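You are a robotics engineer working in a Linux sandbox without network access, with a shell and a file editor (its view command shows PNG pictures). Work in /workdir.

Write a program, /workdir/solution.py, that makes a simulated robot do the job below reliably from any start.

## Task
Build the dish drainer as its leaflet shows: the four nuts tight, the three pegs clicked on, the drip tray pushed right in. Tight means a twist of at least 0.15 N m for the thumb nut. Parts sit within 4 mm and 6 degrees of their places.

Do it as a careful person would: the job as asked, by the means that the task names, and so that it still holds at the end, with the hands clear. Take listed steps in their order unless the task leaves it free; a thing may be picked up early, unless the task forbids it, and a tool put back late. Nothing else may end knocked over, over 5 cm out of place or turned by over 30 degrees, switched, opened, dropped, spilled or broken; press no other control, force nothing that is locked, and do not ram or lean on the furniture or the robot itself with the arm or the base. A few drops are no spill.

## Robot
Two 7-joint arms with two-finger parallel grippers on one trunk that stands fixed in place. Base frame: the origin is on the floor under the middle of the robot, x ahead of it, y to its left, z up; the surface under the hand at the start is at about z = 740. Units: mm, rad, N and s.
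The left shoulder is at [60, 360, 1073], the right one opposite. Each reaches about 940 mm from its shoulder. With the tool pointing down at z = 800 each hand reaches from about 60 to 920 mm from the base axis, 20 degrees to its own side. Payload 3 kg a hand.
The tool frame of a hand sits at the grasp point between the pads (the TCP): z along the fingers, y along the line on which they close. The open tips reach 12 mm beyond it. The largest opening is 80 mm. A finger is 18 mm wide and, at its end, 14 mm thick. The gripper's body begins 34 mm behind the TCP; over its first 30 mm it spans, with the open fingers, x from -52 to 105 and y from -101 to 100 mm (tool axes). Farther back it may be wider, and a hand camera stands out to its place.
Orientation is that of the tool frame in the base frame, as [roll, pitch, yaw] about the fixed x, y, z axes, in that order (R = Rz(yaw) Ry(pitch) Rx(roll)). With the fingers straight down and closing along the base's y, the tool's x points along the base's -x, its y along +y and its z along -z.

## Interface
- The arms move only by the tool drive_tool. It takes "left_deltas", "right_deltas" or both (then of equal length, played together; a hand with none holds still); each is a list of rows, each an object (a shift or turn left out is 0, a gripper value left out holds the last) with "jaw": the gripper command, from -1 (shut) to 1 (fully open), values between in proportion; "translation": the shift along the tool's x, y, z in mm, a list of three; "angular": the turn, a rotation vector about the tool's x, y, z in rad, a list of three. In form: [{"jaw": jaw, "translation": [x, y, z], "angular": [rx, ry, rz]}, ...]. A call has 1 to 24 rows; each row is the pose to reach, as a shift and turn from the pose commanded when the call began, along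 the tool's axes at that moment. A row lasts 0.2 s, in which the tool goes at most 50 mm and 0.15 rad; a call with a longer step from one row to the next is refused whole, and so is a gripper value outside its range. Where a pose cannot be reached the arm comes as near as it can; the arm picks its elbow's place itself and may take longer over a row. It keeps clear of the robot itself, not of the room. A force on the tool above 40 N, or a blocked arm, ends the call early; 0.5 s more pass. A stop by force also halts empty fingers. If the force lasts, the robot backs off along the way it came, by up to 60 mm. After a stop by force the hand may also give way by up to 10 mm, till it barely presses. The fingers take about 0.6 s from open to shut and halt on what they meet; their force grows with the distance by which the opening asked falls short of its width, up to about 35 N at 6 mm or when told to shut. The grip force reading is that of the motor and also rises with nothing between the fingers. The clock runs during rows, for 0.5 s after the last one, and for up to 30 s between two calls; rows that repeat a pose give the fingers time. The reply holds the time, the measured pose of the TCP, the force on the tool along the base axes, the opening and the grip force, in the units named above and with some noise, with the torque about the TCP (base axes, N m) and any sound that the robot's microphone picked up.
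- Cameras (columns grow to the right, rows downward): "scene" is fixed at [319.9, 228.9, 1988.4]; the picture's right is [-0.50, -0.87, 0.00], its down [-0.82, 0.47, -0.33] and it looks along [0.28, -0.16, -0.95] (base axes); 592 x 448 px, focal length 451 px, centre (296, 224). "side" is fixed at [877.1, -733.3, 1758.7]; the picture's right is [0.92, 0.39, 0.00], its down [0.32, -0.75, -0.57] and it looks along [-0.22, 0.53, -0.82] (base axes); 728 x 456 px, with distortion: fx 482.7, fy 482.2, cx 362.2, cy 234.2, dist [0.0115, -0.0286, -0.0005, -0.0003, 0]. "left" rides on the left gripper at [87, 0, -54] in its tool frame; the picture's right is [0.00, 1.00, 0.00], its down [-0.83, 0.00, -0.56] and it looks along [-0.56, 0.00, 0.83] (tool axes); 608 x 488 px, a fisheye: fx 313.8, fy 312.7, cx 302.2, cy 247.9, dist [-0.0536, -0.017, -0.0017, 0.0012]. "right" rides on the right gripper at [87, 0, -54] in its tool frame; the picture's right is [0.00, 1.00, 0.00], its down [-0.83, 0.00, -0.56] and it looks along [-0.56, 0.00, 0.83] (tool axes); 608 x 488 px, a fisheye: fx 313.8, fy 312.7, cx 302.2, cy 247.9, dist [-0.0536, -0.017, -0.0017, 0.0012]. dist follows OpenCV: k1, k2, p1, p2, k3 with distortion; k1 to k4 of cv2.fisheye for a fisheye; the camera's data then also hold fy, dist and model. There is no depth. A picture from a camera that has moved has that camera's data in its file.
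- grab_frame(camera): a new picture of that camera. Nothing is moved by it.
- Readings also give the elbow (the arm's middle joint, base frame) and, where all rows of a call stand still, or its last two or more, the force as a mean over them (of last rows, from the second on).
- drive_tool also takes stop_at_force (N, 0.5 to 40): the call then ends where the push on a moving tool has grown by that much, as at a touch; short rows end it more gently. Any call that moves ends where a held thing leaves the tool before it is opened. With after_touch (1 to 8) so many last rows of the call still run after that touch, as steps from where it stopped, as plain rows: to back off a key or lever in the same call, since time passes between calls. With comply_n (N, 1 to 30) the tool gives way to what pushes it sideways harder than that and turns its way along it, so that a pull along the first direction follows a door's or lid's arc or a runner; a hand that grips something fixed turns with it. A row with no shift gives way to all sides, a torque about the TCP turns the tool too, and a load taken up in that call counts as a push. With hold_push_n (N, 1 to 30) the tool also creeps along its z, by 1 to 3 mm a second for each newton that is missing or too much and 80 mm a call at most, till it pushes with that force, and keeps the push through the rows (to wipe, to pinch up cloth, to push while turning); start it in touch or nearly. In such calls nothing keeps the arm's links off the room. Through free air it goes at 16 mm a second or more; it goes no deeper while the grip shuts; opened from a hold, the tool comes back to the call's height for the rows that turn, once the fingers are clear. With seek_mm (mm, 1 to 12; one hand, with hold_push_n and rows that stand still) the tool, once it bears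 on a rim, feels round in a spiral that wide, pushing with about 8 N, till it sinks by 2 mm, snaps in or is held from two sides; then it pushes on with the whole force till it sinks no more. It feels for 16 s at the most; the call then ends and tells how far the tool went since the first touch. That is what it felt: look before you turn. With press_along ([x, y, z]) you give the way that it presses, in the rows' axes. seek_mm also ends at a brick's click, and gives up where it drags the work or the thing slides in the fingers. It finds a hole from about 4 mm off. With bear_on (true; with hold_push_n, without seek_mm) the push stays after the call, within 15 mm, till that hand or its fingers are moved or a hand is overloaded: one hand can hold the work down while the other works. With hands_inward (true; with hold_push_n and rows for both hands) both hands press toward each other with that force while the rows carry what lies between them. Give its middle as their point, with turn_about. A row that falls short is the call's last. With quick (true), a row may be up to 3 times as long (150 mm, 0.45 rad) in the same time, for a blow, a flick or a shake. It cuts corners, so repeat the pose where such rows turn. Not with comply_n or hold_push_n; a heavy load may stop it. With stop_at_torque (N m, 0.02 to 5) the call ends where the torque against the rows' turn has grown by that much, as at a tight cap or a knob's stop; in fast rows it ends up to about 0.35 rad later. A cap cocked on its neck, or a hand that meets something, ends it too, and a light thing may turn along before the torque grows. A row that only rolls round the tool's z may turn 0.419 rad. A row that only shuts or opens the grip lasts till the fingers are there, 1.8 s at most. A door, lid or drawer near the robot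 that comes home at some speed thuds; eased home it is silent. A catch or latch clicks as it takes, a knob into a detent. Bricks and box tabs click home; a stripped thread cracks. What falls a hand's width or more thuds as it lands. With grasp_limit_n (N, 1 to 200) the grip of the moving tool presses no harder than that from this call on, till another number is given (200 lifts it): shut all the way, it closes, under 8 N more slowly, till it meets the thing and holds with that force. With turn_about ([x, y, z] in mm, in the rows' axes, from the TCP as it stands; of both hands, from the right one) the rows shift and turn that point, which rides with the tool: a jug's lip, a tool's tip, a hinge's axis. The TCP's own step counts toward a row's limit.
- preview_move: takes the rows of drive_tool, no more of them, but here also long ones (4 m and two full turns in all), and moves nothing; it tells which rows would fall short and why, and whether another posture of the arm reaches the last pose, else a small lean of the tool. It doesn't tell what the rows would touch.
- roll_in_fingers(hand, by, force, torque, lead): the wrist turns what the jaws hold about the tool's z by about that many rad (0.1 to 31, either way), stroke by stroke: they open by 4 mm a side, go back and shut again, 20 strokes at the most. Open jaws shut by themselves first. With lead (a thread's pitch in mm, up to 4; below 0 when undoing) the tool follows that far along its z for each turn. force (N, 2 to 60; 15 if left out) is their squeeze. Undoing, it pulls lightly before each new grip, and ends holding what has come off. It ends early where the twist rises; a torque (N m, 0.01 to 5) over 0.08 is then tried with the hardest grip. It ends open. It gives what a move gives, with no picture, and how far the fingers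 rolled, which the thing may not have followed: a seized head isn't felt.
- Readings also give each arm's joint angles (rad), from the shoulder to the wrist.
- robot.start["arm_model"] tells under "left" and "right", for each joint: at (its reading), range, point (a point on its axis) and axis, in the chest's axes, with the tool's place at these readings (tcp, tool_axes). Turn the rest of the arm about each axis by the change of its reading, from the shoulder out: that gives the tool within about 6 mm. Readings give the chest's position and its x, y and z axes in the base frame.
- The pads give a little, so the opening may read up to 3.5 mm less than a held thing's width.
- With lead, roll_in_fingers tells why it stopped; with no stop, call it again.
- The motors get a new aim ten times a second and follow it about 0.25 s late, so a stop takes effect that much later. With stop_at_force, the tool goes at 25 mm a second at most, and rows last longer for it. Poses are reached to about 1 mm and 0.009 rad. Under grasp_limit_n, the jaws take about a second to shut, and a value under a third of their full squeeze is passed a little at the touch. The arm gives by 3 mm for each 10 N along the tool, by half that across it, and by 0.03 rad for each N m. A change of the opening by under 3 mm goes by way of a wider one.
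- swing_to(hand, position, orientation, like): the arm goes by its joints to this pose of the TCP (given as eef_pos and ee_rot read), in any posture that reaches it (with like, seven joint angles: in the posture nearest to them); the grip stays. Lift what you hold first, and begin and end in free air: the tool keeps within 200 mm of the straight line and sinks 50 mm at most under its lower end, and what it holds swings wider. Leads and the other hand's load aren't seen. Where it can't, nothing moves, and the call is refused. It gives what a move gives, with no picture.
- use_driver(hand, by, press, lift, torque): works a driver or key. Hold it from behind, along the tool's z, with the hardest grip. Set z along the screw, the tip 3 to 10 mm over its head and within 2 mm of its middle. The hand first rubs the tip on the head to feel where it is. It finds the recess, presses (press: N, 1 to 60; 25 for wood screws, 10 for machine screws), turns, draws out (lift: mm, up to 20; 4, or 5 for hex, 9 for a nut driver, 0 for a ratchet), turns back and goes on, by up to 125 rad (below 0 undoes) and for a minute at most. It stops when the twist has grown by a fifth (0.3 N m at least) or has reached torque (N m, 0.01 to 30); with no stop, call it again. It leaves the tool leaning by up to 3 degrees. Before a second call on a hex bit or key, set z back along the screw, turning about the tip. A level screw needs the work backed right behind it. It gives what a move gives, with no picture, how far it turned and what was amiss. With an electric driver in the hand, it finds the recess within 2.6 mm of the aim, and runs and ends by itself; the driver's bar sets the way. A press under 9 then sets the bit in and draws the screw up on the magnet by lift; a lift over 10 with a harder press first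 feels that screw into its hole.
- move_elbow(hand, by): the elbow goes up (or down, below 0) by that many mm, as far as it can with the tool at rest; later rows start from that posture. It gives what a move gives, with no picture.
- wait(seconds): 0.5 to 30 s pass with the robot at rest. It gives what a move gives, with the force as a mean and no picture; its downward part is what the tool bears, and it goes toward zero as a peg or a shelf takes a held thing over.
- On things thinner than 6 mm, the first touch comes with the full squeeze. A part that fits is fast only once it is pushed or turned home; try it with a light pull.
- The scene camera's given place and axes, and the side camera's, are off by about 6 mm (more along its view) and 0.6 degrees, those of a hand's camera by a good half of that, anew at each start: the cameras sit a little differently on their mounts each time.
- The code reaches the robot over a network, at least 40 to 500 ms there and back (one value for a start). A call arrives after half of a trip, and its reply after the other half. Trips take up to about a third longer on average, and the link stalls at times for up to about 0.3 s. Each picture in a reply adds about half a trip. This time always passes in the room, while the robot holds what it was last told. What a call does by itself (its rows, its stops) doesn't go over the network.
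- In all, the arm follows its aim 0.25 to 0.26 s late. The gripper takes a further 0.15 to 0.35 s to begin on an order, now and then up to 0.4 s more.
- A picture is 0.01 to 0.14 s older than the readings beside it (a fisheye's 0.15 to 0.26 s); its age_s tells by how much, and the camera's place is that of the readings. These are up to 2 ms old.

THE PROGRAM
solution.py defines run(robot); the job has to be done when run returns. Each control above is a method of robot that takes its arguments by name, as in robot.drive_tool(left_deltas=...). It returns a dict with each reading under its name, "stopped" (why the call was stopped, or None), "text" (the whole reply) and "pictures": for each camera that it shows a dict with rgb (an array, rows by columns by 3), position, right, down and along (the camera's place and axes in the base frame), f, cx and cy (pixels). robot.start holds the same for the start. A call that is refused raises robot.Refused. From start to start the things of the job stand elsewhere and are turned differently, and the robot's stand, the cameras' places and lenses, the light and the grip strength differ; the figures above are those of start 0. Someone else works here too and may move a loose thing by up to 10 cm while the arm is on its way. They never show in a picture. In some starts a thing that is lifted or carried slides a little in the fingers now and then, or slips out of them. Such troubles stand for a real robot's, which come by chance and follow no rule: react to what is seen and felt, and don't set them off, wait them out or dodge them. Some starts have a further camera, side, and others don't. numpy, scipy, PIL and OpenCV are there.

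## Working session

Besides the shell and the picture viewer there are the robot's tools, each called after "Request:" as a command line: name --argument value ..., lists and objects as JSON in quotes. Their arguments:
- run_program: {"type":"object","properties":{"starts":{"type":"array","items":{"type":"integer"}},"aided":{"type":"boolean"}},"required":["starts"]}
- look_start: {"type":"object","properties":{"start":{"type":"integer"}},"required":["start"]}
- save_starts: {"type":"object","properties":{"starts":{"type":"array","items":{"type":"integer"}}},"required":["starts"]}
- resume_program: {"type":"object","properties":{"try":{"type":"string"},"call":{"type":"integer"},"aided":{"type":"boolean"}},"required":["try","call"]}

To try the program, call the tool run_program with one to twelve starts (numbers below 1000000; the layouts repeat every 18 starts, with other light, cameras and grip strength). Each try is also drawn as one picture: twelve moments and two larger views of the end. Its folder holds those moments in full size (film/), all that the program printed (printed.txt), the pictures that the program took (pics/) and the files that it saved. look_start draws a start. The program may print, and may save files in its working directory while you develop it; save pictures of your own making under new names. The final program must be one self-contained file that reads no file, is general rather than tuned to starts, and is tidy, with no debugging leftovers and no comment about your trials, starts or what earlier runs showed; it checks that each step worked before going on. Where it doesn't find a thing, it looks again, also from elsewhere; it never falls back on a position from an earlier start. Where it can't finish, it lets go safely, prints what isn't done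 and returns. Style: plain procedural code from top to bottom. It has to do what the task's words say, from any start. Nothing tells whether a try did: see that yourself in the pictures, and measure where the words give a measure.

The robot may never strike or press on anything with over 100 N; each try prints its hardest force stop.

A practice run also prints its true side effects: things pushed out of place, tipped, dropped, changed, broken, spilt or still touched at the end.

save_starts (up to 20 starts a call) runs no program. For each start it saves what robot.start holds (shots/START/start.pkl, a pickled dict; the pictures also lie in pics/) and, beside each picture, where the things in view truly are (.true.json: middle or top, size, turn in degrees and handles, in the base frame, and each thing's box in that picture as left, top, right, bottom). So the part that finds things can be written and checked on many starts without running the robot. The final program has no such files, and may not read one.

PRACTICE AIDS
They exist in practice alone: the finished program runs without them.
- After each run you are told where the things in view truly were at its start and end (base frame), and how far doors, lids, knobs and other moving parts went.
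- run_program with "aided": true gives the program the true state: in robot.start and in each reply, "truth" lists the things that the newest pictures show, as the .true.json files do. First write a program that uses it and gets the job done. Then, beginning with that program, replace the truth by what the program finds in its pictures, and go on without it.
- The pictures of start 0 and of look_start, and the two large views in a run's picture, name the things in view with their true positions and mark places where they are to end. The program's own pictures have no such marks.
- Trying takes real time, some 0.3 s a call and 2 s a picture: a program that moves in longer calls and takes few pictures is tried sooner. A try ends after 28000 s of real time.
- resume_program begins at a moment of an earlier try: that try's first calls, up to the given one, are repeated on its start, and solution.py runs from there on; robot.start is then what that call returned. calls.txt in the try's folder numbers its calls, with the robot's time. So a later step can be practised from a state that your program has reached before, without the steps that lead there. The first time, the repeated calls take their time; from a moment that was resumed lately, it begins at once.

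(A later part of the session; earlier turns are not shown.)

```bash
cd /workdir; cat src/g_steps.py
```

```text
# ---------------------------------------------------------------- the steps of the leaflet

# The room that the drainer, its cup holder and the tray's way into it take up, in the frame's axes.
SITE = np.array([(-152, 152, -113, 97, 0, 1), (140, 209, -49, 49, 0, 1), (-121, 121, -317, -85, 0, 1)], float)
ELBOW_ROOM = {'nut': 62, 'peg': 62, 'cup': 40, 'post': 40, 'holder': 25, 'tray': 20, 'basket': 20}
TRAY_PATH = np.array([shift(0, -200, 45), shift(0, -200), shift(0, -155)])
TRAY_SLIDE = np.array([shift(y=y) for y in (-160, -100, -70, -40, 0)])
TIGHT = 0.23  # N m
THREAD = 1.0  # mm for each turn


def site_costs(sites, things, slack=0):
    """How badly each of these poses suits the frame, and for each the small parts that would have to make room."""
    feet = np.array([[x, y, 0, 1] for x in (-140, 0, 140) for y in (-85, 0, 85)])
    lane = np.array([[x, y, 0, 1] for x in (-121, 0, 121) for y in (-160, -220, -280, -317)])
    feet, lane = (sites @ feet.T).transpose(0, 2, 1), (sites @ lane.T).transpose(0, 2, 1)
    clear = np.minimum(on_map('off_boards', feet).min(1) - 12, on_map('off_boards', lane).min(1))
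    firm = np.maximum(on_map('off_table', feet).max(1) + 10, on_map('off_table', lane[:, ::4]).max(1) - 25)
    costs = np.where((clear > 14 - slack) & (firm < slack), np.maximum(30 - clear, 0) / 15 + np.maximum(firm + 25, 0) / 25, np.inf)
    blockers = [[] for _ in sites]
    for thing in things:
        points = points_of([thing]) * [1, 1, 0]
        points = points[np.unique(np.round(points / 15), axis=0, return_index=True)[1]]
        for k in np.flatnonzero(np.isfinite(costs)):
            if gap_to_boxes((points - spot(sites[k]) * [1, 1, 0]) @ sites[k, :3, :3], SITE) < ELBOW_ROOM[thing['kind']] - slack:
                costs[k] += 1.5 if thing['kind'] in ('nut', 'peg', 'cup') else np.inf
                blockers[k].append(thing)
    return costs, blockers


def least_effort(hand, kind, path, styles, things):
    """How awkward it is, with the best of these grips, to lead a part along a path of poses."""
    poses = np.array([T @ spin @ way['grip'] for way in styles for spin in spins(kind)[::1 + SYMMETRY[kind] // 8] for T in path])
    costs = effort(hand, poses, styles[0]['wide'], [thing for thing in things if thing['kind'] != kind])
    return costs.reshape(-1, len(path)).max(1).min()


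def nearer_hand(kind):
    return 'left' if points_of(loose(kind))[:, 1].mean() > 0 else 'right'


def choose_site():
    """The pose for the frame, its front toward the robot, in which the rest of the work is easiest."""
    sites = np.array([shift(x, y, S['table']) @ turn(z=yaw)
                      for x in range(520, 760, 25) for y in range(-140, 150, 14) for yaw in range(-108, -71, 9)])
    costs, blockers = site_costs(sites, others(S['frame']))
    costs += np.abs(sites[:, 0, 3] - 570) / 100 + np.abs(sites[:, 0, 0]) * 1.5
    best = (np.inf, None)
    for k in np.argsort(costs)[:40]:
        if costs[k] >= best[0]:
            break
        site, things = sites[k], others(S['frame'], *blockers[k]) + [{'kind': 'frame', 'pose': sites[k]}]
        cost = costs[k] + least_effort(nearer_hand('tray'), 'tray', site @ TRAY_PATH, STYLES['tray'][4::9], things)
        cost += min(least_effort(hand, 'tray', site @ TRAY_SLIDE, TRAY_PUSH, things) for hand in SIDE)
        for kind in ('cup', 'post'):
            cost += max(least_effort(nearer_hand(kind), kind, [seat, raised(seat, lift(kind))], STYLES[kind][:7], things)
                        for seat in site @ SEATS[kind])
        for seat in site @ SEATS['basket'][0] @ SEATS['nut']:
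            cost += min(least_effort(hand, 'nut', [seat], STYLES['nut'][:1], things) + (hand != nearer_hand('nut')) for hand in SIDE)
        best = min(best, (cost, k), key=lambda item: item[0])
    if best[1] is None:
        raise Trouble('there is no room to build in')
    return sites[best[1]], blockers[best[1]]


def frame_has_room():
    """Whether the frame stands flat on the table, with a free way for the tray."""
    costs, blockers = site_costs(S['frame']['pose'][None], others(S['frame'], *loose('tray')), 10)
    return lean(S['frame']['pose']) < 1 and costs[0] < np.inf and not blockers[0]


def place_frame():
    """Stands the frame where there is room to slide the tray in from its front."""
    frame = S['frame']
    S['site'], blockers = choose_site()
    for thing in blockers:
        set_aside(thing)
    if not take(frame, [[S['site'], raised(S['site'], lift('frame'))]]):
        raise Trouble('the frame is out of reach')
    put_down(S['site'])
    locate(frame)
    if not frame_has_room():
        raise Trouble('the frame does not stand where it should')
    S['site'] = frame['pose'] = on_table(frame['pose'])


def start_tray():
    """Lays the tray before the frame, and leads it by its wall between the legs as far as the hand has room."""
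    frame, tray = S['frame'], loose('tray')[0]
    if not frame_has_room():
        place_frame()
    if max(np.divide(apart(tray['pose'], frame['pose'] @ TRAY_PATH[1]), (15, 4))) > 1:
        if not take(tray, [frame['pose'] @ TRAY_PATH]):
            raise Trouble('the tray cannot be brought to the frame')
        put_down(frame['pose'] @ TRAY_PATH[1])
    if not follow_drainer(locate(tray)):
        locate_drainer()
    if max(np.divide(apart(tray['pose'], frame['pose'] @ TRAY_PATH[1]), (15, 4))) > 1:
        raise Trouble('the tray does not lie before the frame')
    tray['pose'] = on_table(tray['pose'])
    way = plan(tray, [frame['pose'] @ TRAY_PATH[1:]], lifted=False)
    if not way:
        raise Trouble('the tray is out of reach')
    close_on(tray, way)
    hand, G = way['hand'], tray['grip']
    stages = np.array([frame['pose'] @ shift(0, y, 1) for y in range(-200, -99, 5)])
    room = np.isfinite(effort(hand, stages @ G, 20, others(tray))) & (trial(hand, stages @ G, 20, [frame])[1] > 10)
    goal = stages[max(np.cumprod(room).sum() - 1, 9)]
    S['load'] = tray
    move(hand, stages[0] @ G, stride=3, swing=1, rest=1, stop_at_force=4)
    settle(hand, stages[0] @ G, apply(inv(G), [0, 85, 0]), within=0.4)
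    for _ in range(3):
        if apart(tool(hand), goal @ G)[0] > 5:
            move(hand, goal @ G, stride=5, rest=1, stop_at_force=4)
    if apart(tool(hand), goal @ G)[0] > 5:
        move(hand, stages[0] @ G, stride=10)
    release()
    tray['pose'] = on_table(tray['pose'])
    if apart(tray['pose'], goal)[0] > 8:
        raise Trouble('the tray does not go in between the legs')
    tray['seat'] = 0


def seen_on_seat(thing):
    """Looks at a mounted part.  Gives its pose in its seat's axes, or None if it isn't seen there."""
    kind = thing['kind']
    point = TRAY_HANDLE if kind == 'tray' else MIDDLE[kind]
    pics = views(apply(thing['pose'], point), 200, thing)
    if not follow_drainer(pics):
        locate_drainer()
        pics = views(apply(thing['pose'], point), 200, thing)
    pics = unhidden(pics, thing)
    T = fit(pics, kind, thing['pose'], ON_TABLE if kind == 'tray' else LEVEL, (10, 6, 4, 2, 2))
    if agreement(pics, kind, T) < 0.45:
        return None
    thing['pose'] = T
    return inv(base_of(kind)['pose'] @ SEATS[kind][thing['seat']]) @ T


def push_tray():
    """Pushes the tray by its handle up to the stop at the back of the frame.  Tells whether it was felt to stop there."""
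    frame, tray = S['frame'], mounted('tray')[0]
    out = (inv(frame['pose']) @ tray['pose'])[1, 3] - 8
    path = np.array([frame['pose'] @ shift(y=y) for y in np.linspace(out, 0, 7)])
    way = plan(dict(tray, pose=path[0]), [path], TRAY_PUSH, lifted=False, things=others(tray))
    if not way:
        raise Trouble('the handle of the tray is out of reach')
    hand, G = way['hand'], way['style']['grip']
    travel(hand, path[0] @ G @ shift(z=-STANDOFF), way['style']['wide'])
    move(hand, path[0] @ G, stride=12, rest=1, stop_at_force=4)
    reached, before, stopped = out, -np.inf, None
    while before + 2 < reached < -1.5 and apart(tool(hand), frame['pose'] @ shift(y=reached) @ G)[0] < 5:
        stopped = (reached < -8 and move(hand, frame['pose'] @ shift(y=-6) @ G, stride=5, stop_at_force=4)
                   or move(hand, frame['pose'] @ shift(y=5) @ G, stride=1.2, rest=2, stop_at_force=3))
        before, reached = reached, (inv(frame['pose']) @ tool(hand) @ inv(G))[1, 3]
    tray['pose'] = frame['pose'] @ shift(y=np.clip(reached, out + 8, 1))
    move(hand, frame['pose'] @ shift(y=reached - 5) @ G @ shift(z=-STANDOFF), stride=15)
    return stopped and reached > -1.5


def fit_tray():
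    """Brings the tray in if it is still loose, and sees to it that it is right in."""
    if loose('tray'):
        start_tray()
        push_tray()
    tray = mounted('tray')[0]
    for _ in range(3):
        offset = seen_on_seat(tray)
        if offset is not None and offset[1, 3] > -1.5:
            return
        if push_tray():
            return
        if offset is None:
            del tray['seat']
            tray['lost'] = True
            break
    raise Trouble('the tray is not right in')


def base_of(kind):
    return mounted('basket')[0] if kind in ('nut', 'peg') else S['frame']


def fetch(kind, seats):
    """Picks up a part of this kind for one of these seats, making room first if need be.  Gives the way."""
    paths = [[raised(base_of(kind)['pose'] @ seat, z) for z in (4 * (kind == 'nut'), lift(kind))] for seat in seats]
    parts = sorted(loose(kind), key=lambda thing: (lean(thing['pose']) < 45, thing['pose'][0, 3]))
    for thing in parts:
        way = take(thing, paths)
        if way:
            return way
    if kind in ('post', 'basket'):
        raise Trouble('the %s is out of reach' % kind)
    for thing in sorted(loose('nut', 'peg', 'cup'), key=lambda thing: apart(thing['pose'], parts[0]['pose'])[0]):
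        if plan(thing, [[place] for place in free_places(thing)]):
            set_aside(thing)
            break
    raise Trouble('the %s had to be given room first' % kind)


def mount(kind):
    """Brings one more part of this kind onto a free seat."""
    free = [k for k in range(NUMBER[kind]) if k not in [thing['seat'] for thing in mounted(kind)]]
    way = fetch(kind, [SEATS[kind][k] for k in free])
    hand, thing, seat = S['hand'], S['load'], SEATS[kind][free[way['path']]] @ way['spin']
    for _ in range(3):
        goal = hover(base_of(kind), seat, ENTRY[kind] + (8 if kind == 'basket' else 20))
        if sink(goal) and (kind != 'peg' or click_on(goal)):
            break
        move(hand, raised(aim(hand), ENTRY[kind] + 8 - height_over(goal)), stride=8)
    else:
        raise Trouble('the %s does not go into its place' % kind)
    thing['seat'] = free[way['path']]
    if kind == 'nut' and way['style'] is STYLES['nut'][0]:
        S['load'] = None
        return
    release()
    if kind in ('nut', 'peg'):
        return
    thing['pose'] = goal
    offset = seen_on_seat(thing)
    if offset is None or np.linalg.norm(spot(offset)) > 3.3:
        del thing['seat']
        raise Trouble('the %s does not sit in its place' % kind)


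def click_on(goal):
    """Presses the peg down its pin.  Tells whether it has clicked home."""
    hand = S['hand']
    for limit in (13, 20):
        move(hand, raised(aim(hand), -height_over(goal) - limit / 3), stride=1.5, rest=2, stop_at_force=limit)
        if 'heard' in S['reading']['text'] and height_over(goal) < 6:
            return True
    regard()
    return height_over(goal) < 2


def twist(hand):
    """The torque with which the nut resists being tightened."""
    return -np.dot(S['reading'][hand + '_moment'], tool(hand)[:3, 2])


def roll(hand, angle, down=0.0, regrip=False, **options):
    """Rolls the hand about its axis, with a nut or (to grip it anew) round it.  Tells why it stopped, or None."""
    count = int(abs(angle) / 0.41) + 1
    rows = [{'translation': [0, 0, down * k / count], 'angular': [0, 0, angle * k / count]} for k in range(1, count + 1)]
    if regrip:
        rows = [{'jaw': 35 / 40 - 1}] + rows + [rows[-1], dict(rows[-1], jaw=-1)]
    stopped = call('drive_tool', **{hand + '_deltas': rows}, **options)
    S['aim'][hand] = tool(hand)
    return stopped


def fit_nut():
    """Puts one more nut on its stud, runs it down stroke by stroke, and makes it tight."""
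    if all('tight' in thing for thing in mounted('nut')):
        mount('nut')
    nut = next(thing for thing in mounted('nut') if 'tight' not in thing)
    seat = base_of('nut')['pose'] @ SEATS['nut'][nut['seat']]
    if opening(S['hand']) > 30:
        seen_on_seat(nut)
        seat = base_of('nut')['pose'] @ SEATS['nut'][nut['seat']]
        nut['pose'] = shift(*spot(nut['pose']))
        way = plan(nut, [[nut['pose']]], STYLES['nut'][:1], lifted=False)
        if not way:
            raise Trouble('the nut is out of reach on its stud')
        close_on(nut, way)
    hand = S['hand']
    sense = np.sign(np.dot(S['robot'].start['arm_model'][hand]['axis'][6], S['robot'].start['arm_model'][hand]['tool_axes'][2]))
    first, last = np.sort(sense * np.array(S['robot'].start['arm_model'][hand]['range'][6])) + [0.3, -0.3]
    centre, preload = spot(tool(hand)), 0.8
    for _ in range(16):
        room = last - sense * S['reading'][hand + '_joint angles'][6]
        down = min(room / (2 * np.pi) * THREAD + preload, tool(hand)[2, 3] - seat[2, 3] - 13.5)
        stopped = room > 0.3 and roll(hand, room, down, stop_at_torque=0.1)
        preload *= room <= 0.3
        room = last - sense * S['reading'][hand + '_joint angles'][6]
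        if not stopped or room < 1.4:
            roll(hand, -2 if stopped else room - (last - first), regrip=True, grasp_limit_n=12)
            settle(hand, placed(pointing(heading(tool(hand) @ inv(pointing(0)))), [*centre[:2], tool(hand)[2, 3]]), within=1.0, tries=1)
        if stopped and make_tight(hand):
            break
    else:
        raise Trouble('the nut does not get tight')
    nut.update(tight=True, pose=seat)
    S['load'] = nut
    release()
    nut['pose'] = seat


def make_tight(hand):
    """Turns a seated nut on in small steps with the hardest grip.  Tells whether the twist has risen enough."""
    grip(hand, 0, grasp_limit_n=200)
    twists = [0, 0]
    for _ in range(20):
        roll(hand, 0.06)
        twists.append(twist(hand))
        if np.mean(twists[-2:]) > TIGHT:
            return True
    return False


def inspect():
    """Looks at the cup and the pegs.  Gives the names of those that are not in their places."""
    offsets = [(thing['kind'], seen_on_seat(thing)) for thing in mounted('cup', 'peg')]
    return [kind for kind, offset in offsets if offset is None or np.linalg.norm(spot(offset)) > 4]


def recover():
    """Gets the hand clear after a mishap, and puts back what it holds."""
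    hand, load = S['hand'], S['load']
    if load and 'seat' in load:
        release()
    elif load:
        put_down(load['home'])
    else:
        if 5 < opening(hand) < 30:
            grip(hand, opening(hand) + 15)
        if tool(hand)[2, 3] < CEILING - STANDOFF:
            move(hand, aim(hand) @ shift(z=-STANDOFF / 2), stride=10, stop_at_force=10)


def persist(step, *arguments):
    """Does a step, and begins it anew, in the end with other grips, if something goes wrong."""
    S['tried'] = []
    for attempt in range(6):
        try:
            if attempt:
                recover()
            if step is not survey and S['frame'].get('lost'):
                locate_drainer()
            return step(*arguments)
        except Trouble as trouble:
            print('Setback: %s.' % trouble)
    raise Trouble


def give_up():
    """Lets go of whatever the hand holds, where it came from or else right below, and clears the table."""
    for step in (recover, let_down, park):
        try:
            step()
        except Trouble as trouble:
            print('Setback: %s.' % trouble)


def let_down():
    if S['load']:
        hand = S['hand']
        move(hand, raised(aim(hand), S['table'] - 3 - points_of([S['load']])[:, 2].min()), stride=5, stop_at_force=5)
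        release()


def build():
    persist(survey)
    persist(place_frame)
    persist(fit_tray)
    persist(mount, 'cup')
    while loose('post'):
        persist(mount, 'post')
    persist(mount, 'basket')
    while loose('nut'):
        persist(fit_nut)
    while loose('peg'):
        persist(mount, 'peg')
    persist(fit_tray)
    for kind in persist(inspect):
        print('Not done: a %s is not seen in its place.' % kind)
    persist(park)


def run(robot):
    S.update(robot=robot, reading=robot.start, table=740.0, clouds={}, things=[], load=None, hand='left')
    S['aim'] = {hand: tool(hand) for hand in SIDE}
    try:
        build()
    except Trouble:
        print('Not done:', ', '.join(thing['kind'] for thing in loose(*SEATS)) or 'the last step')
        give_up()
```

```bash
cd /workdir; cat src/e_find.py
```

```text
# ---------------------------------------------------------------- finding parts anywhere on the table

SLICES = {'frame': [FRAME_RIM], 'basket': [BASKET_RIM], 'tray': [12], 'cup': [15, 55, 95], 'peg': [12], 'nut': [10],
          'post': range(45, 146, 20)}
DISTANCE = {'frame': 270, 'basket': 260, 'tray': 250, 'cup': 200, 'post': 190, 'peg': 160, 'nut': 140}
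LOOKOUTS = [(400, 400, 0, -15), (680, 420, -60, -10), (580, 130, 75, -12), (380, 100, -10, 0)]  # x, y, yaw, pitch
SURE = 0.58  # the share of its outline by which a part counts as seen
SURE_OF_POST = 0.75  # a post has no colour of its own, so more must be seen of it


def blurred(image, mm):
    return cv2.GaussianBlur(np.asarray(image, np.float32), (0, 0), mm / CELL)


def area(*outlines):
    """A map of the convex hulls of these sets of points."""
    mask = np.zeros(GRID.shape[:2], np.uint8)
    for points in outlines:
        cells = np.round((points[:, :2] - GRID[0, 0]) / CELL).astype(np.int32)
        cv2.fillConvexPoly(mask, cv2.convexHull(cells[:, ::-1].copy()), 1)
    return mask > 0


def distance_from(mask):
    return np.minimum(cv2.distanceTransform((~mask).astype(np.uint8), cv2.DIST_L2, 5), 1e4) * CELL


def footprints(things):
    return area(*[points_of([thing]) for thing in things])


def taken():
    """A map of the places where a part is known to be."""
    return footprints([thing for thing in others(S['load']) if thing['kind'] != 'holder' and not thing.get('lost')])


def from_above(pic, image, height, aside=0.0):
    """What an image shows at this height (and so far aside), as a map of the table, and how well it sees each cell."""
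    out = GRID[::3, ::3] - eye(pic)[0][:2]
    across = out[..., ::-1] * [1, -1] / (np.linalg.norm(out, axis=2, keepdims=True) + 1e-6)
    points = np.dstack([GRID[::3, ::3] + aside * across, np.full(out.shape[:2], height)])
    coarse = np.dstack([project(pic, points), np.sum((points - eye(pic)[0]) ** 2, 2)]).astype(np.float32)
    fine = cv2.warpAffine(coarse, np.eye(2, 3) * 3, GRID.shape[1::-1], borderMode=cv2.BORDER_REPLICATE)
    return sample(image, fine[..., :2]), (sample(pic['free'], fine[..., :2]) > 250) * np.minimum(1e5 / fine[..., 2], 1.5)


def upright_edges(pic):
    """An image of the edges that point at the spot under the camera."""
    out = np.dstack(np.indices(pic['free'].shape)[::-1]) - project(pic, eye(pic)[0] - [0, 0, 100])
    out /= np.linalg.norm(out, axis=2, keepdims=True) + 1e-6
    down, right = np.gradient(cv2.GaussianBlur(pic['any'], (0, 0), 0.7), axis=(0, 1))
    across = np.linalg.norm(right * out[..., 1:] - down * out[..., :1], axis=2)
    along = np.linalg.norm(right * out[..., :1] + down * out[..., 1:], axis=2)
    return cv2.dilate(np.clip((across - 3 * along) / 0.025, 0, 1).astype(np.float32), np.ones((3, 3)))


def evidence(pic, kind):
    """A map of how much a picture speaks for such a part, and the weight of each cell."""
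    heights = S['table'] + BOARD / 2 + np.array(SLICES[kind])
    if kind == 'post':
        image = upright_edges(pic)
        shown, weight = np.moveaxis([[from_above(pic, image, z, aside) for z in heights] for aside in (-7.2, 7.2)], 2, 0)
        return ((shown * weight).sum(1) / (weight.sum(1) + 1e-6)).min(0) - 0.3, weight.mean((0, 1))
    image = pic['blue' if kind == 'tray' else COLOUR[kind][0]]
    shown, weight = np.moveaxis([from_above(pic, image, z) for z in heights], 1, 0)
    if kind == 'tray':
        shown = np.clip(shown - S['neutral'][pic['hand']], -0.02, 0.12)
    if kind in ('cup', 'peg'):
        shown = np.log(np.clip(shown, 0.02, 0.2) / 0.02)
    return shown.mean(0), weight.min(0)


def likeness(pics, kind):
    """For each cell of the map, how much it looks like the place of such a part, and at which yaw."""
    shown, weight = np.moveaxis([evidence(pic, kind) for pic in pics], 1, 0)
    image = np.float32((shown * weight).sum(0) / (weight.sum(0) + (1 if kind == 'post' else 0.01)))
    if kind in ('post', 'cup'):
        return image if kind == 'post' else blurred(image, 25), np.zeros(image.shape)
    size = int(np.abs(cloud(kind)[:, :2]).max() / CELL * 1.2) + 16
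    scores, yaws = [], np.arange(0, 360, 4 if SYMMETRY[kind] == 1 else 360)
    for yaw in yaws:
        shape = np.zeros((2 * size + 1,) * 2, np.uint8)
        for piece in SHAPES[kind]:
            if piece[:, 2].min() <= SLICES[kind][0] <= piece[:, 2].max():
                corners = (apply(turn(z=yaw), piece)[:, 1::-1] / CELL + size) * 16
                cv2.fillConvexPoly(shape, cv2.convexHull(corners.astype(np.int32)), 1, cv2.LINE_8, 4)
        kernel = blurred(shape, 2.5) - blurred(shape, 10)
        scores.append(cv2.filter2D(image, -1, kernel / np.abs(kernel).sum()))
    return np.max(scores, 0), yaws[np.argmax(scores, 0)]


def candidates(pics, kind, region):
    """The places that look like such a part and hold no known thing, the likeliest first.  The region is a map of weights."""
    score, yaw = likeness(pics, kind)
    feet = np.min([np.linalg.norm(GRID - shoulder(hand)[:2], axis=2) for hand in SIDE], 0) < ARM_FOOT + 70
    score = np.where((region > 0) & ~feet, score * region, -np.inf)
    while score.max() > -np.inf:
        score[distance_from(taken()) < 8] = -np.inf
        cell = np.unravel_index(score.argmax(), score.shape)
        yield shift(*GRID[cell], ground(GRID[cell])) @ turn(z=yaw[cell])
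        score[np.linalg.norm(GRID - GRID[cell], axis=2) < (22 if kind in ('post', 'peg', 'nut') else 50)] = -np.inf


def rests(kind, guess):
    """Ways in which a part may rest about where the guess has it, in groups, the likeliest first."""
    centre = apply(guess, MIDDLE[kind])
    upright = shift(*centre[:2], max(ground(centre), points_of([{'kind': kind, 'pose': guess}])[:, 2].min()))
    yield [guess]
    yield [upright @ turn(z=yaw) for yaw in range(0, 360 // SYMMETRY[kind], 30)]
    half = MIDDLE[kind][2]
    for tilt, height in [(90, np.abs(cloud(kind)[:, 0]).max())] + [(30, 13), (180, half)] * (kind == 'nut'):
        yield [raised(upright, height) @ turn(z=yaw) @ turn(y=tilt) @ shift(z=-half) for yaw in range(0, 360, 30 if tilt < 180 else 360)]


def flat_pose_near(pics, kind, guess):
    """The pose of the frame, the tray or the basket, on the table or a board and either way round."""
    poses = [fit(pics, kind, T, ON_TABLE, (12, 7, 4, 3)) for T in (guess, on_table(guess), raised(on_table(guess), BOARD))]
    for flips in ((0,), (0, 180)):
        poses = [fit(pics, kind, T @ turn(z=flip), ANY_WAY, (4, 3, 2), stiffness=2) for T in poses for flip in flips]
        poses = [max(poses, key=lambda T: agreement(pics, kind, T, 2))]
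    return poses[0], agreement(pics, kind, poses[0])


def pose_near(pics, kind, guess, enough=0.85):
    """The pose near the guess that fits the pictures best, and the share of its outline that they show."""
    if SYMMETRY[kind] == 1:
        return flat_pose_near(pics, kind, guess)
    best = (0.0, guess)
    for group in rests(kind, guess):
        for T in group:
            T = fit(pics, kind, fit(pics, kind, T, (0, 1, 2), (12, 7)), ANY_WAY, (8, 5, 3, 2, 2))
            doubt = 0.14 * (lean(T) > 3.5) if kind == 'post' else 0.04 * (lean(T) > 45)
            best = max(best, (agreement(pics, kind, T) - doubt, T), key=lambda item: item[0])
        if best[0] > enough:
            break
    return grounded(pics, kind, best[1]), best[0]


def grounded(pics, kind, T):
    """Refines a pose by the knowledge that a part so near the table or a board rests on it."""
    upright = kind in ('nut', 'peg') and lean(T) < 6
    if upright:
        T = fit(pics, kind, shift(*spot(T)), (0, 1, 2))
    levels = S['table'] + np.array([BOARD] if kind == 'post' and lean(T) < 45 else [0, BOARD])
    for _ in range(2):
        rise = min(levels - apply(T, np.vstack(SHAPES[kind]))[:, 2].min(), key=abs)
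        if abs(rise) < 6:
            T = fit(pics, kind, raised(T, rise), (0, 1) if upright else (0, 1, 3, 4, 5))
    return T


def sure(kind):
    return SURE_OF_POST if kind == 'post' else SURE


def stands_free(thing):
    """Whether a part rests on the table or on a board, and in no known thing's place."""
    height = points_of([thing])[:, 2].min() - S['table']
    return -6 < height < BOARD + 6 and not taken()[area(middle(thing)[None])].any()


def showing(pics, point):
    """The nearest of the pictures that show a point."""
    near = sorted((pic for pic in pics if shows(pic, point)), key=lambda pic: np.linalg.norm(eye(pic)[0] - point))
    return [pic for pic in near[:5] if np.linalg.norm(eye(pic)[0] - point) < 520]


def search(kind, number, pics, region):
    """Finds so many more parts of a kind in a region, with a closer look where the pictures leave a doubt."""
    found, visited = [], []
    for _ in range(4):
        doubts = []
        for guess in candidates(pics, kind, region):
            thing = {'kind': kind, 'pose': guess}
            near = unhidden(showing(pics, middle(thing)), thing)
            rays = np.array([unit(eye(pic)[0] - middle(thing)) for pic in near]).reshape(-1, 3)
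            if (rays @ rays.T).min(initial=1) < (0.97 if any(apart(guess, T)[0] < 30 for T in visited) else 0.88):
                thing['pose'], share = pose_near(near, kind, guess, 0.7)
                if share > (0.8 if doubts else sure(kind)) and stands_free(thing):
                    S['things'].append(thing)
                    found.append(thing)
                    if len(found) == number:
                        return found
                    continue
            if all(apart(guess, other)[0] > 30 for other in visited):
                doubts.append(guess)
            if len(doubts) == 6:
                break
        visited += doubts[:1]
        if doubts:
            pics += views(apply(doubts[0], MIDDLE[kind]), 260, pitches=(0, 12))
    raise Trouble('a %s is nowhere to be seen' % kind)


def look_round():
    """Pictures of the whole table, from both hands."""
    pics = []
    for hand, side in SIDE.items():
        for x, y, yaw, pitch in LOOKOUTS:
            T = pointing(side * yaw, pitch)
            travel(hand, placed(T, [x, side * y, 1080] - apply(T, CAMERA)), 80)
            pics.append(picture(hand))
    return pics


def calibrate(pics):
    """Finds the frame, and from it how the hand cameras really sit on their mounts."""
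    thick = [k for k, piece in enumerate(SHAPES['frame']) if len(piece) > 16 or piece[:, 2].min() > FRAME_RIM - 3]
    T = next(candidates(pics, 'frame', np.ones(GRID.shape[:2], bool)))
    T = fit(showing(pics, spot(T)), 'frame', T, ON_TABLE, (12, 8), thick)
    for hand in ('left', 'right'):
        pics += views(apply(T, [20, 0, 40]), DISTANCE['frame'], pitches=(25, 0, -25), hand=hand)
    near = [pic for pic in pics if shows(pic, apply(T, MIDDLE['frame']))]
    T = fit(near, 'frame', T, LEVEL, (12, 8, 6), thick, tuple(SIDE))
    T = fit(near, 'frame', T, LEVEL, (4, 3, 2, 2), None, tuple(SIDE))
    for hand in SIDE:
        if sum(agreement([pic], 'frame', T) > 0.8 for pic in near if pic['hand'] == hand) < 3:
            raise Trouble('the frame is not seen well enough')
    S.update(calibrated=True, table=T[2, 3], frame={'kind': 'frame', 'pose': T})
    S['things'].append(S['frame'])


def map_table(pics):
    """Maps the boards on which the parts are laid out, the table between them, and the free room over it."""
    S['neutral'] = {hand: np.median(np.concatenate([pic['blue'][pic['free'] > 0] for pic in pics if pic['hand'] == hand]))
                    for hand in SIDE}
    shown, weight = np.moveaxis([from_above(pic, np.float32(pic['blue'] < S['neutral'][pic['hand']] - 0.22), S['table'] + BOARD)
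                                 for pic in pics], 1, 0)
    tan = np.uint8((shown * weight).sum(0) > 0.45 * weight.sum(0))
    count, labels = cv2.connectedComponents(cv2.morphologyEx(tan, cv2.MORPH_OPEN, np.ones((7, 7), np.uint8)))
    boards = []
    for centre, size, yaw in (cv2.minAreaRect(np.float32(GRID[labels == k])) for k in range(1, count)):
        if min(size) > 200:
            kind = 'narrow board' if min(size) < 310 else 'wide board'
            T = shift(*centre, S['table']) @ turn(z=yaw + 90 * (size[0] > size[1]))
            boards.append(apply(fit(pics, kind, T, ON_TABLE, (16, 12, 8, 5, 3)), SHAPES[kind][0])[:, :2])
    table = area(np.vstack(boards + [points_of([S['frame']])[:, :2]] * (len(boards) < 2)))
    room = (distance_from(table) < 45) | footprints([S['frame']]) | (np.abs(GRID) < PARKED[:2] + 110).all(2)
    S['off_boards'] = distance_from(area(*boards)) - distance_from(~area(*boards))
    S['off_table'] = distance_from(table) - distance_from(~table)
    S['off_room'] = distance_from(np.maximum.accumulate(room[::-1])[::-1])


def whole_table():
    return np.interp(S['off_table'], [0, 200], [1, 0.5], right=0)


def survey():
    """Finds every part, keeping high up until the tall ones are known."""
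    S.update(things=[], floor=S['table'] + 210, calibrated=False, mount={hand: np.zeros(6) for hand in SIDE},
             off_boards=np.full(GRID.shape[:2], 99.0), off_room=np.zeros(GRID.shape[:2]))
    start = S['robot'].start
    S['camera'] = {hand: inv(tool(hand, start)) @ camera_pose(start['pictures'][hand]) for hand in SIDE}
    pics = look_round()
    calibrate(pics)
    map_table(pics)
    for kind in ('basket', 'tray', 'cup', 'post', 'peg', 'nut'):
        search(kind, NUMBER[kind], pics, whole_table())
    S['things'] += [{'kind': 'holder', 'pose': post['pose']} for post in loose('post')]
    S['floor'] = S['table']


def on_table(T):
    """The pose of a flat part, without the small errors that lift or tilt it."""
    return shift(*spot(T)[:2], S['table']) @ turn(z=heading(T))


def loose(*kinds):
    return [thing for thing in S['things'] if thing['kind'] in kinds and 'seat' not in thing]


def mounted(*kinds):
    return [thing for thing in S['things'] if 'seat' in thing and (thing['kind'] in kinds or not kinds)]


def find_again(thing):
    """Searches for a part that is not where it was: first round that place, then all over the table."""
    last = middle(thing)
    thing['lost'], S['floor'] = True, S['table'] + 210
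    try:
        pics = views(np.append(last[:2], S['table'] + 20), 300, pitches=(0, 0, 0))
        try:
            found = search(thing['kind'], 1, pics, np.linalg.norm(GRID - last[:2], axis=2) < 220)
        except Trouble:
            found = search(thing['kind'], 1, pics + look_round(), whole_table())
        thing['pose'] = found[0]['pose']
        thing['lost'] = False
        S['things'] = others(*found)
    finally:
        S['floor'] = S['table']


def locate(thing):
    """Looks closely at a part from two sides, or from more if in doubt, and notes its pose.  Gives the pictures."""
    kind = thing['kind']
    for _ in range(3):
        if thing.get('lost'):
            find_again(thing)
        pics = unhidden(views(middle(thing), DISTANCE[kind], thing), thing)
        T, share = pose_near(pics, kind, thing['pose'])
        if 0.4 < share < 0.8:
            pics = unhidden(views(middle(thing), DISTANCE[kind], thing, earlier=pics), thing)
            T, share = pose_near(pics, kind, thing['pose'])
        if share > SURE:
            thing['pose'] = T
            return pics
        thing['lost'] = True
    raise Trouble('the %s is not seen well enough' % kind)


def follow_drainer(pics):
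    """Corrects the pose of the frame and of all that is on it.  Tells whether the pictures show it there."""
    top = (mounted('basket') or [S['frame']])[0]
    pics = unhidden(pics, top)
    T = fit(pics, top['kind'], top['pose'], ON_TABLE, (5, 3, 2, 2), stiffness=0.5)
    if agreement(pics, top['kind'], T, least=400) < SURE:
        return False
    change = T @ inv(top['pose'])
    for thing in [S['frame']] + mounted():
        thing['pose'] = change @ thing['pose']
    return True


def locate_drainer():
    """Looks at the frame with all that is on it, and searches for it if it has been moved."""
    frame = S['frame']
    for _ in range(3):
        pics = views(apply(frame['pose'], [20, 0, 110 if mounted('basket') else 40]), DISTANCE['frame'], frame)
        seen, before = follow_drainer(pics), frame['pose']
        for thing in [frame] + mounted():
            thing['lost'] = not seen
        if seen:
            return pics
        if S['load']:
            break
        find_again(frame)
        frame['pose'] = on_table(frame['pose'])
        for thing in mounted():
            thing.update(pose=frame['pose'] @ inv(before) @ thing['pose'], lost=False)
    raise Trouble('the frame is not seen well enough')
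```

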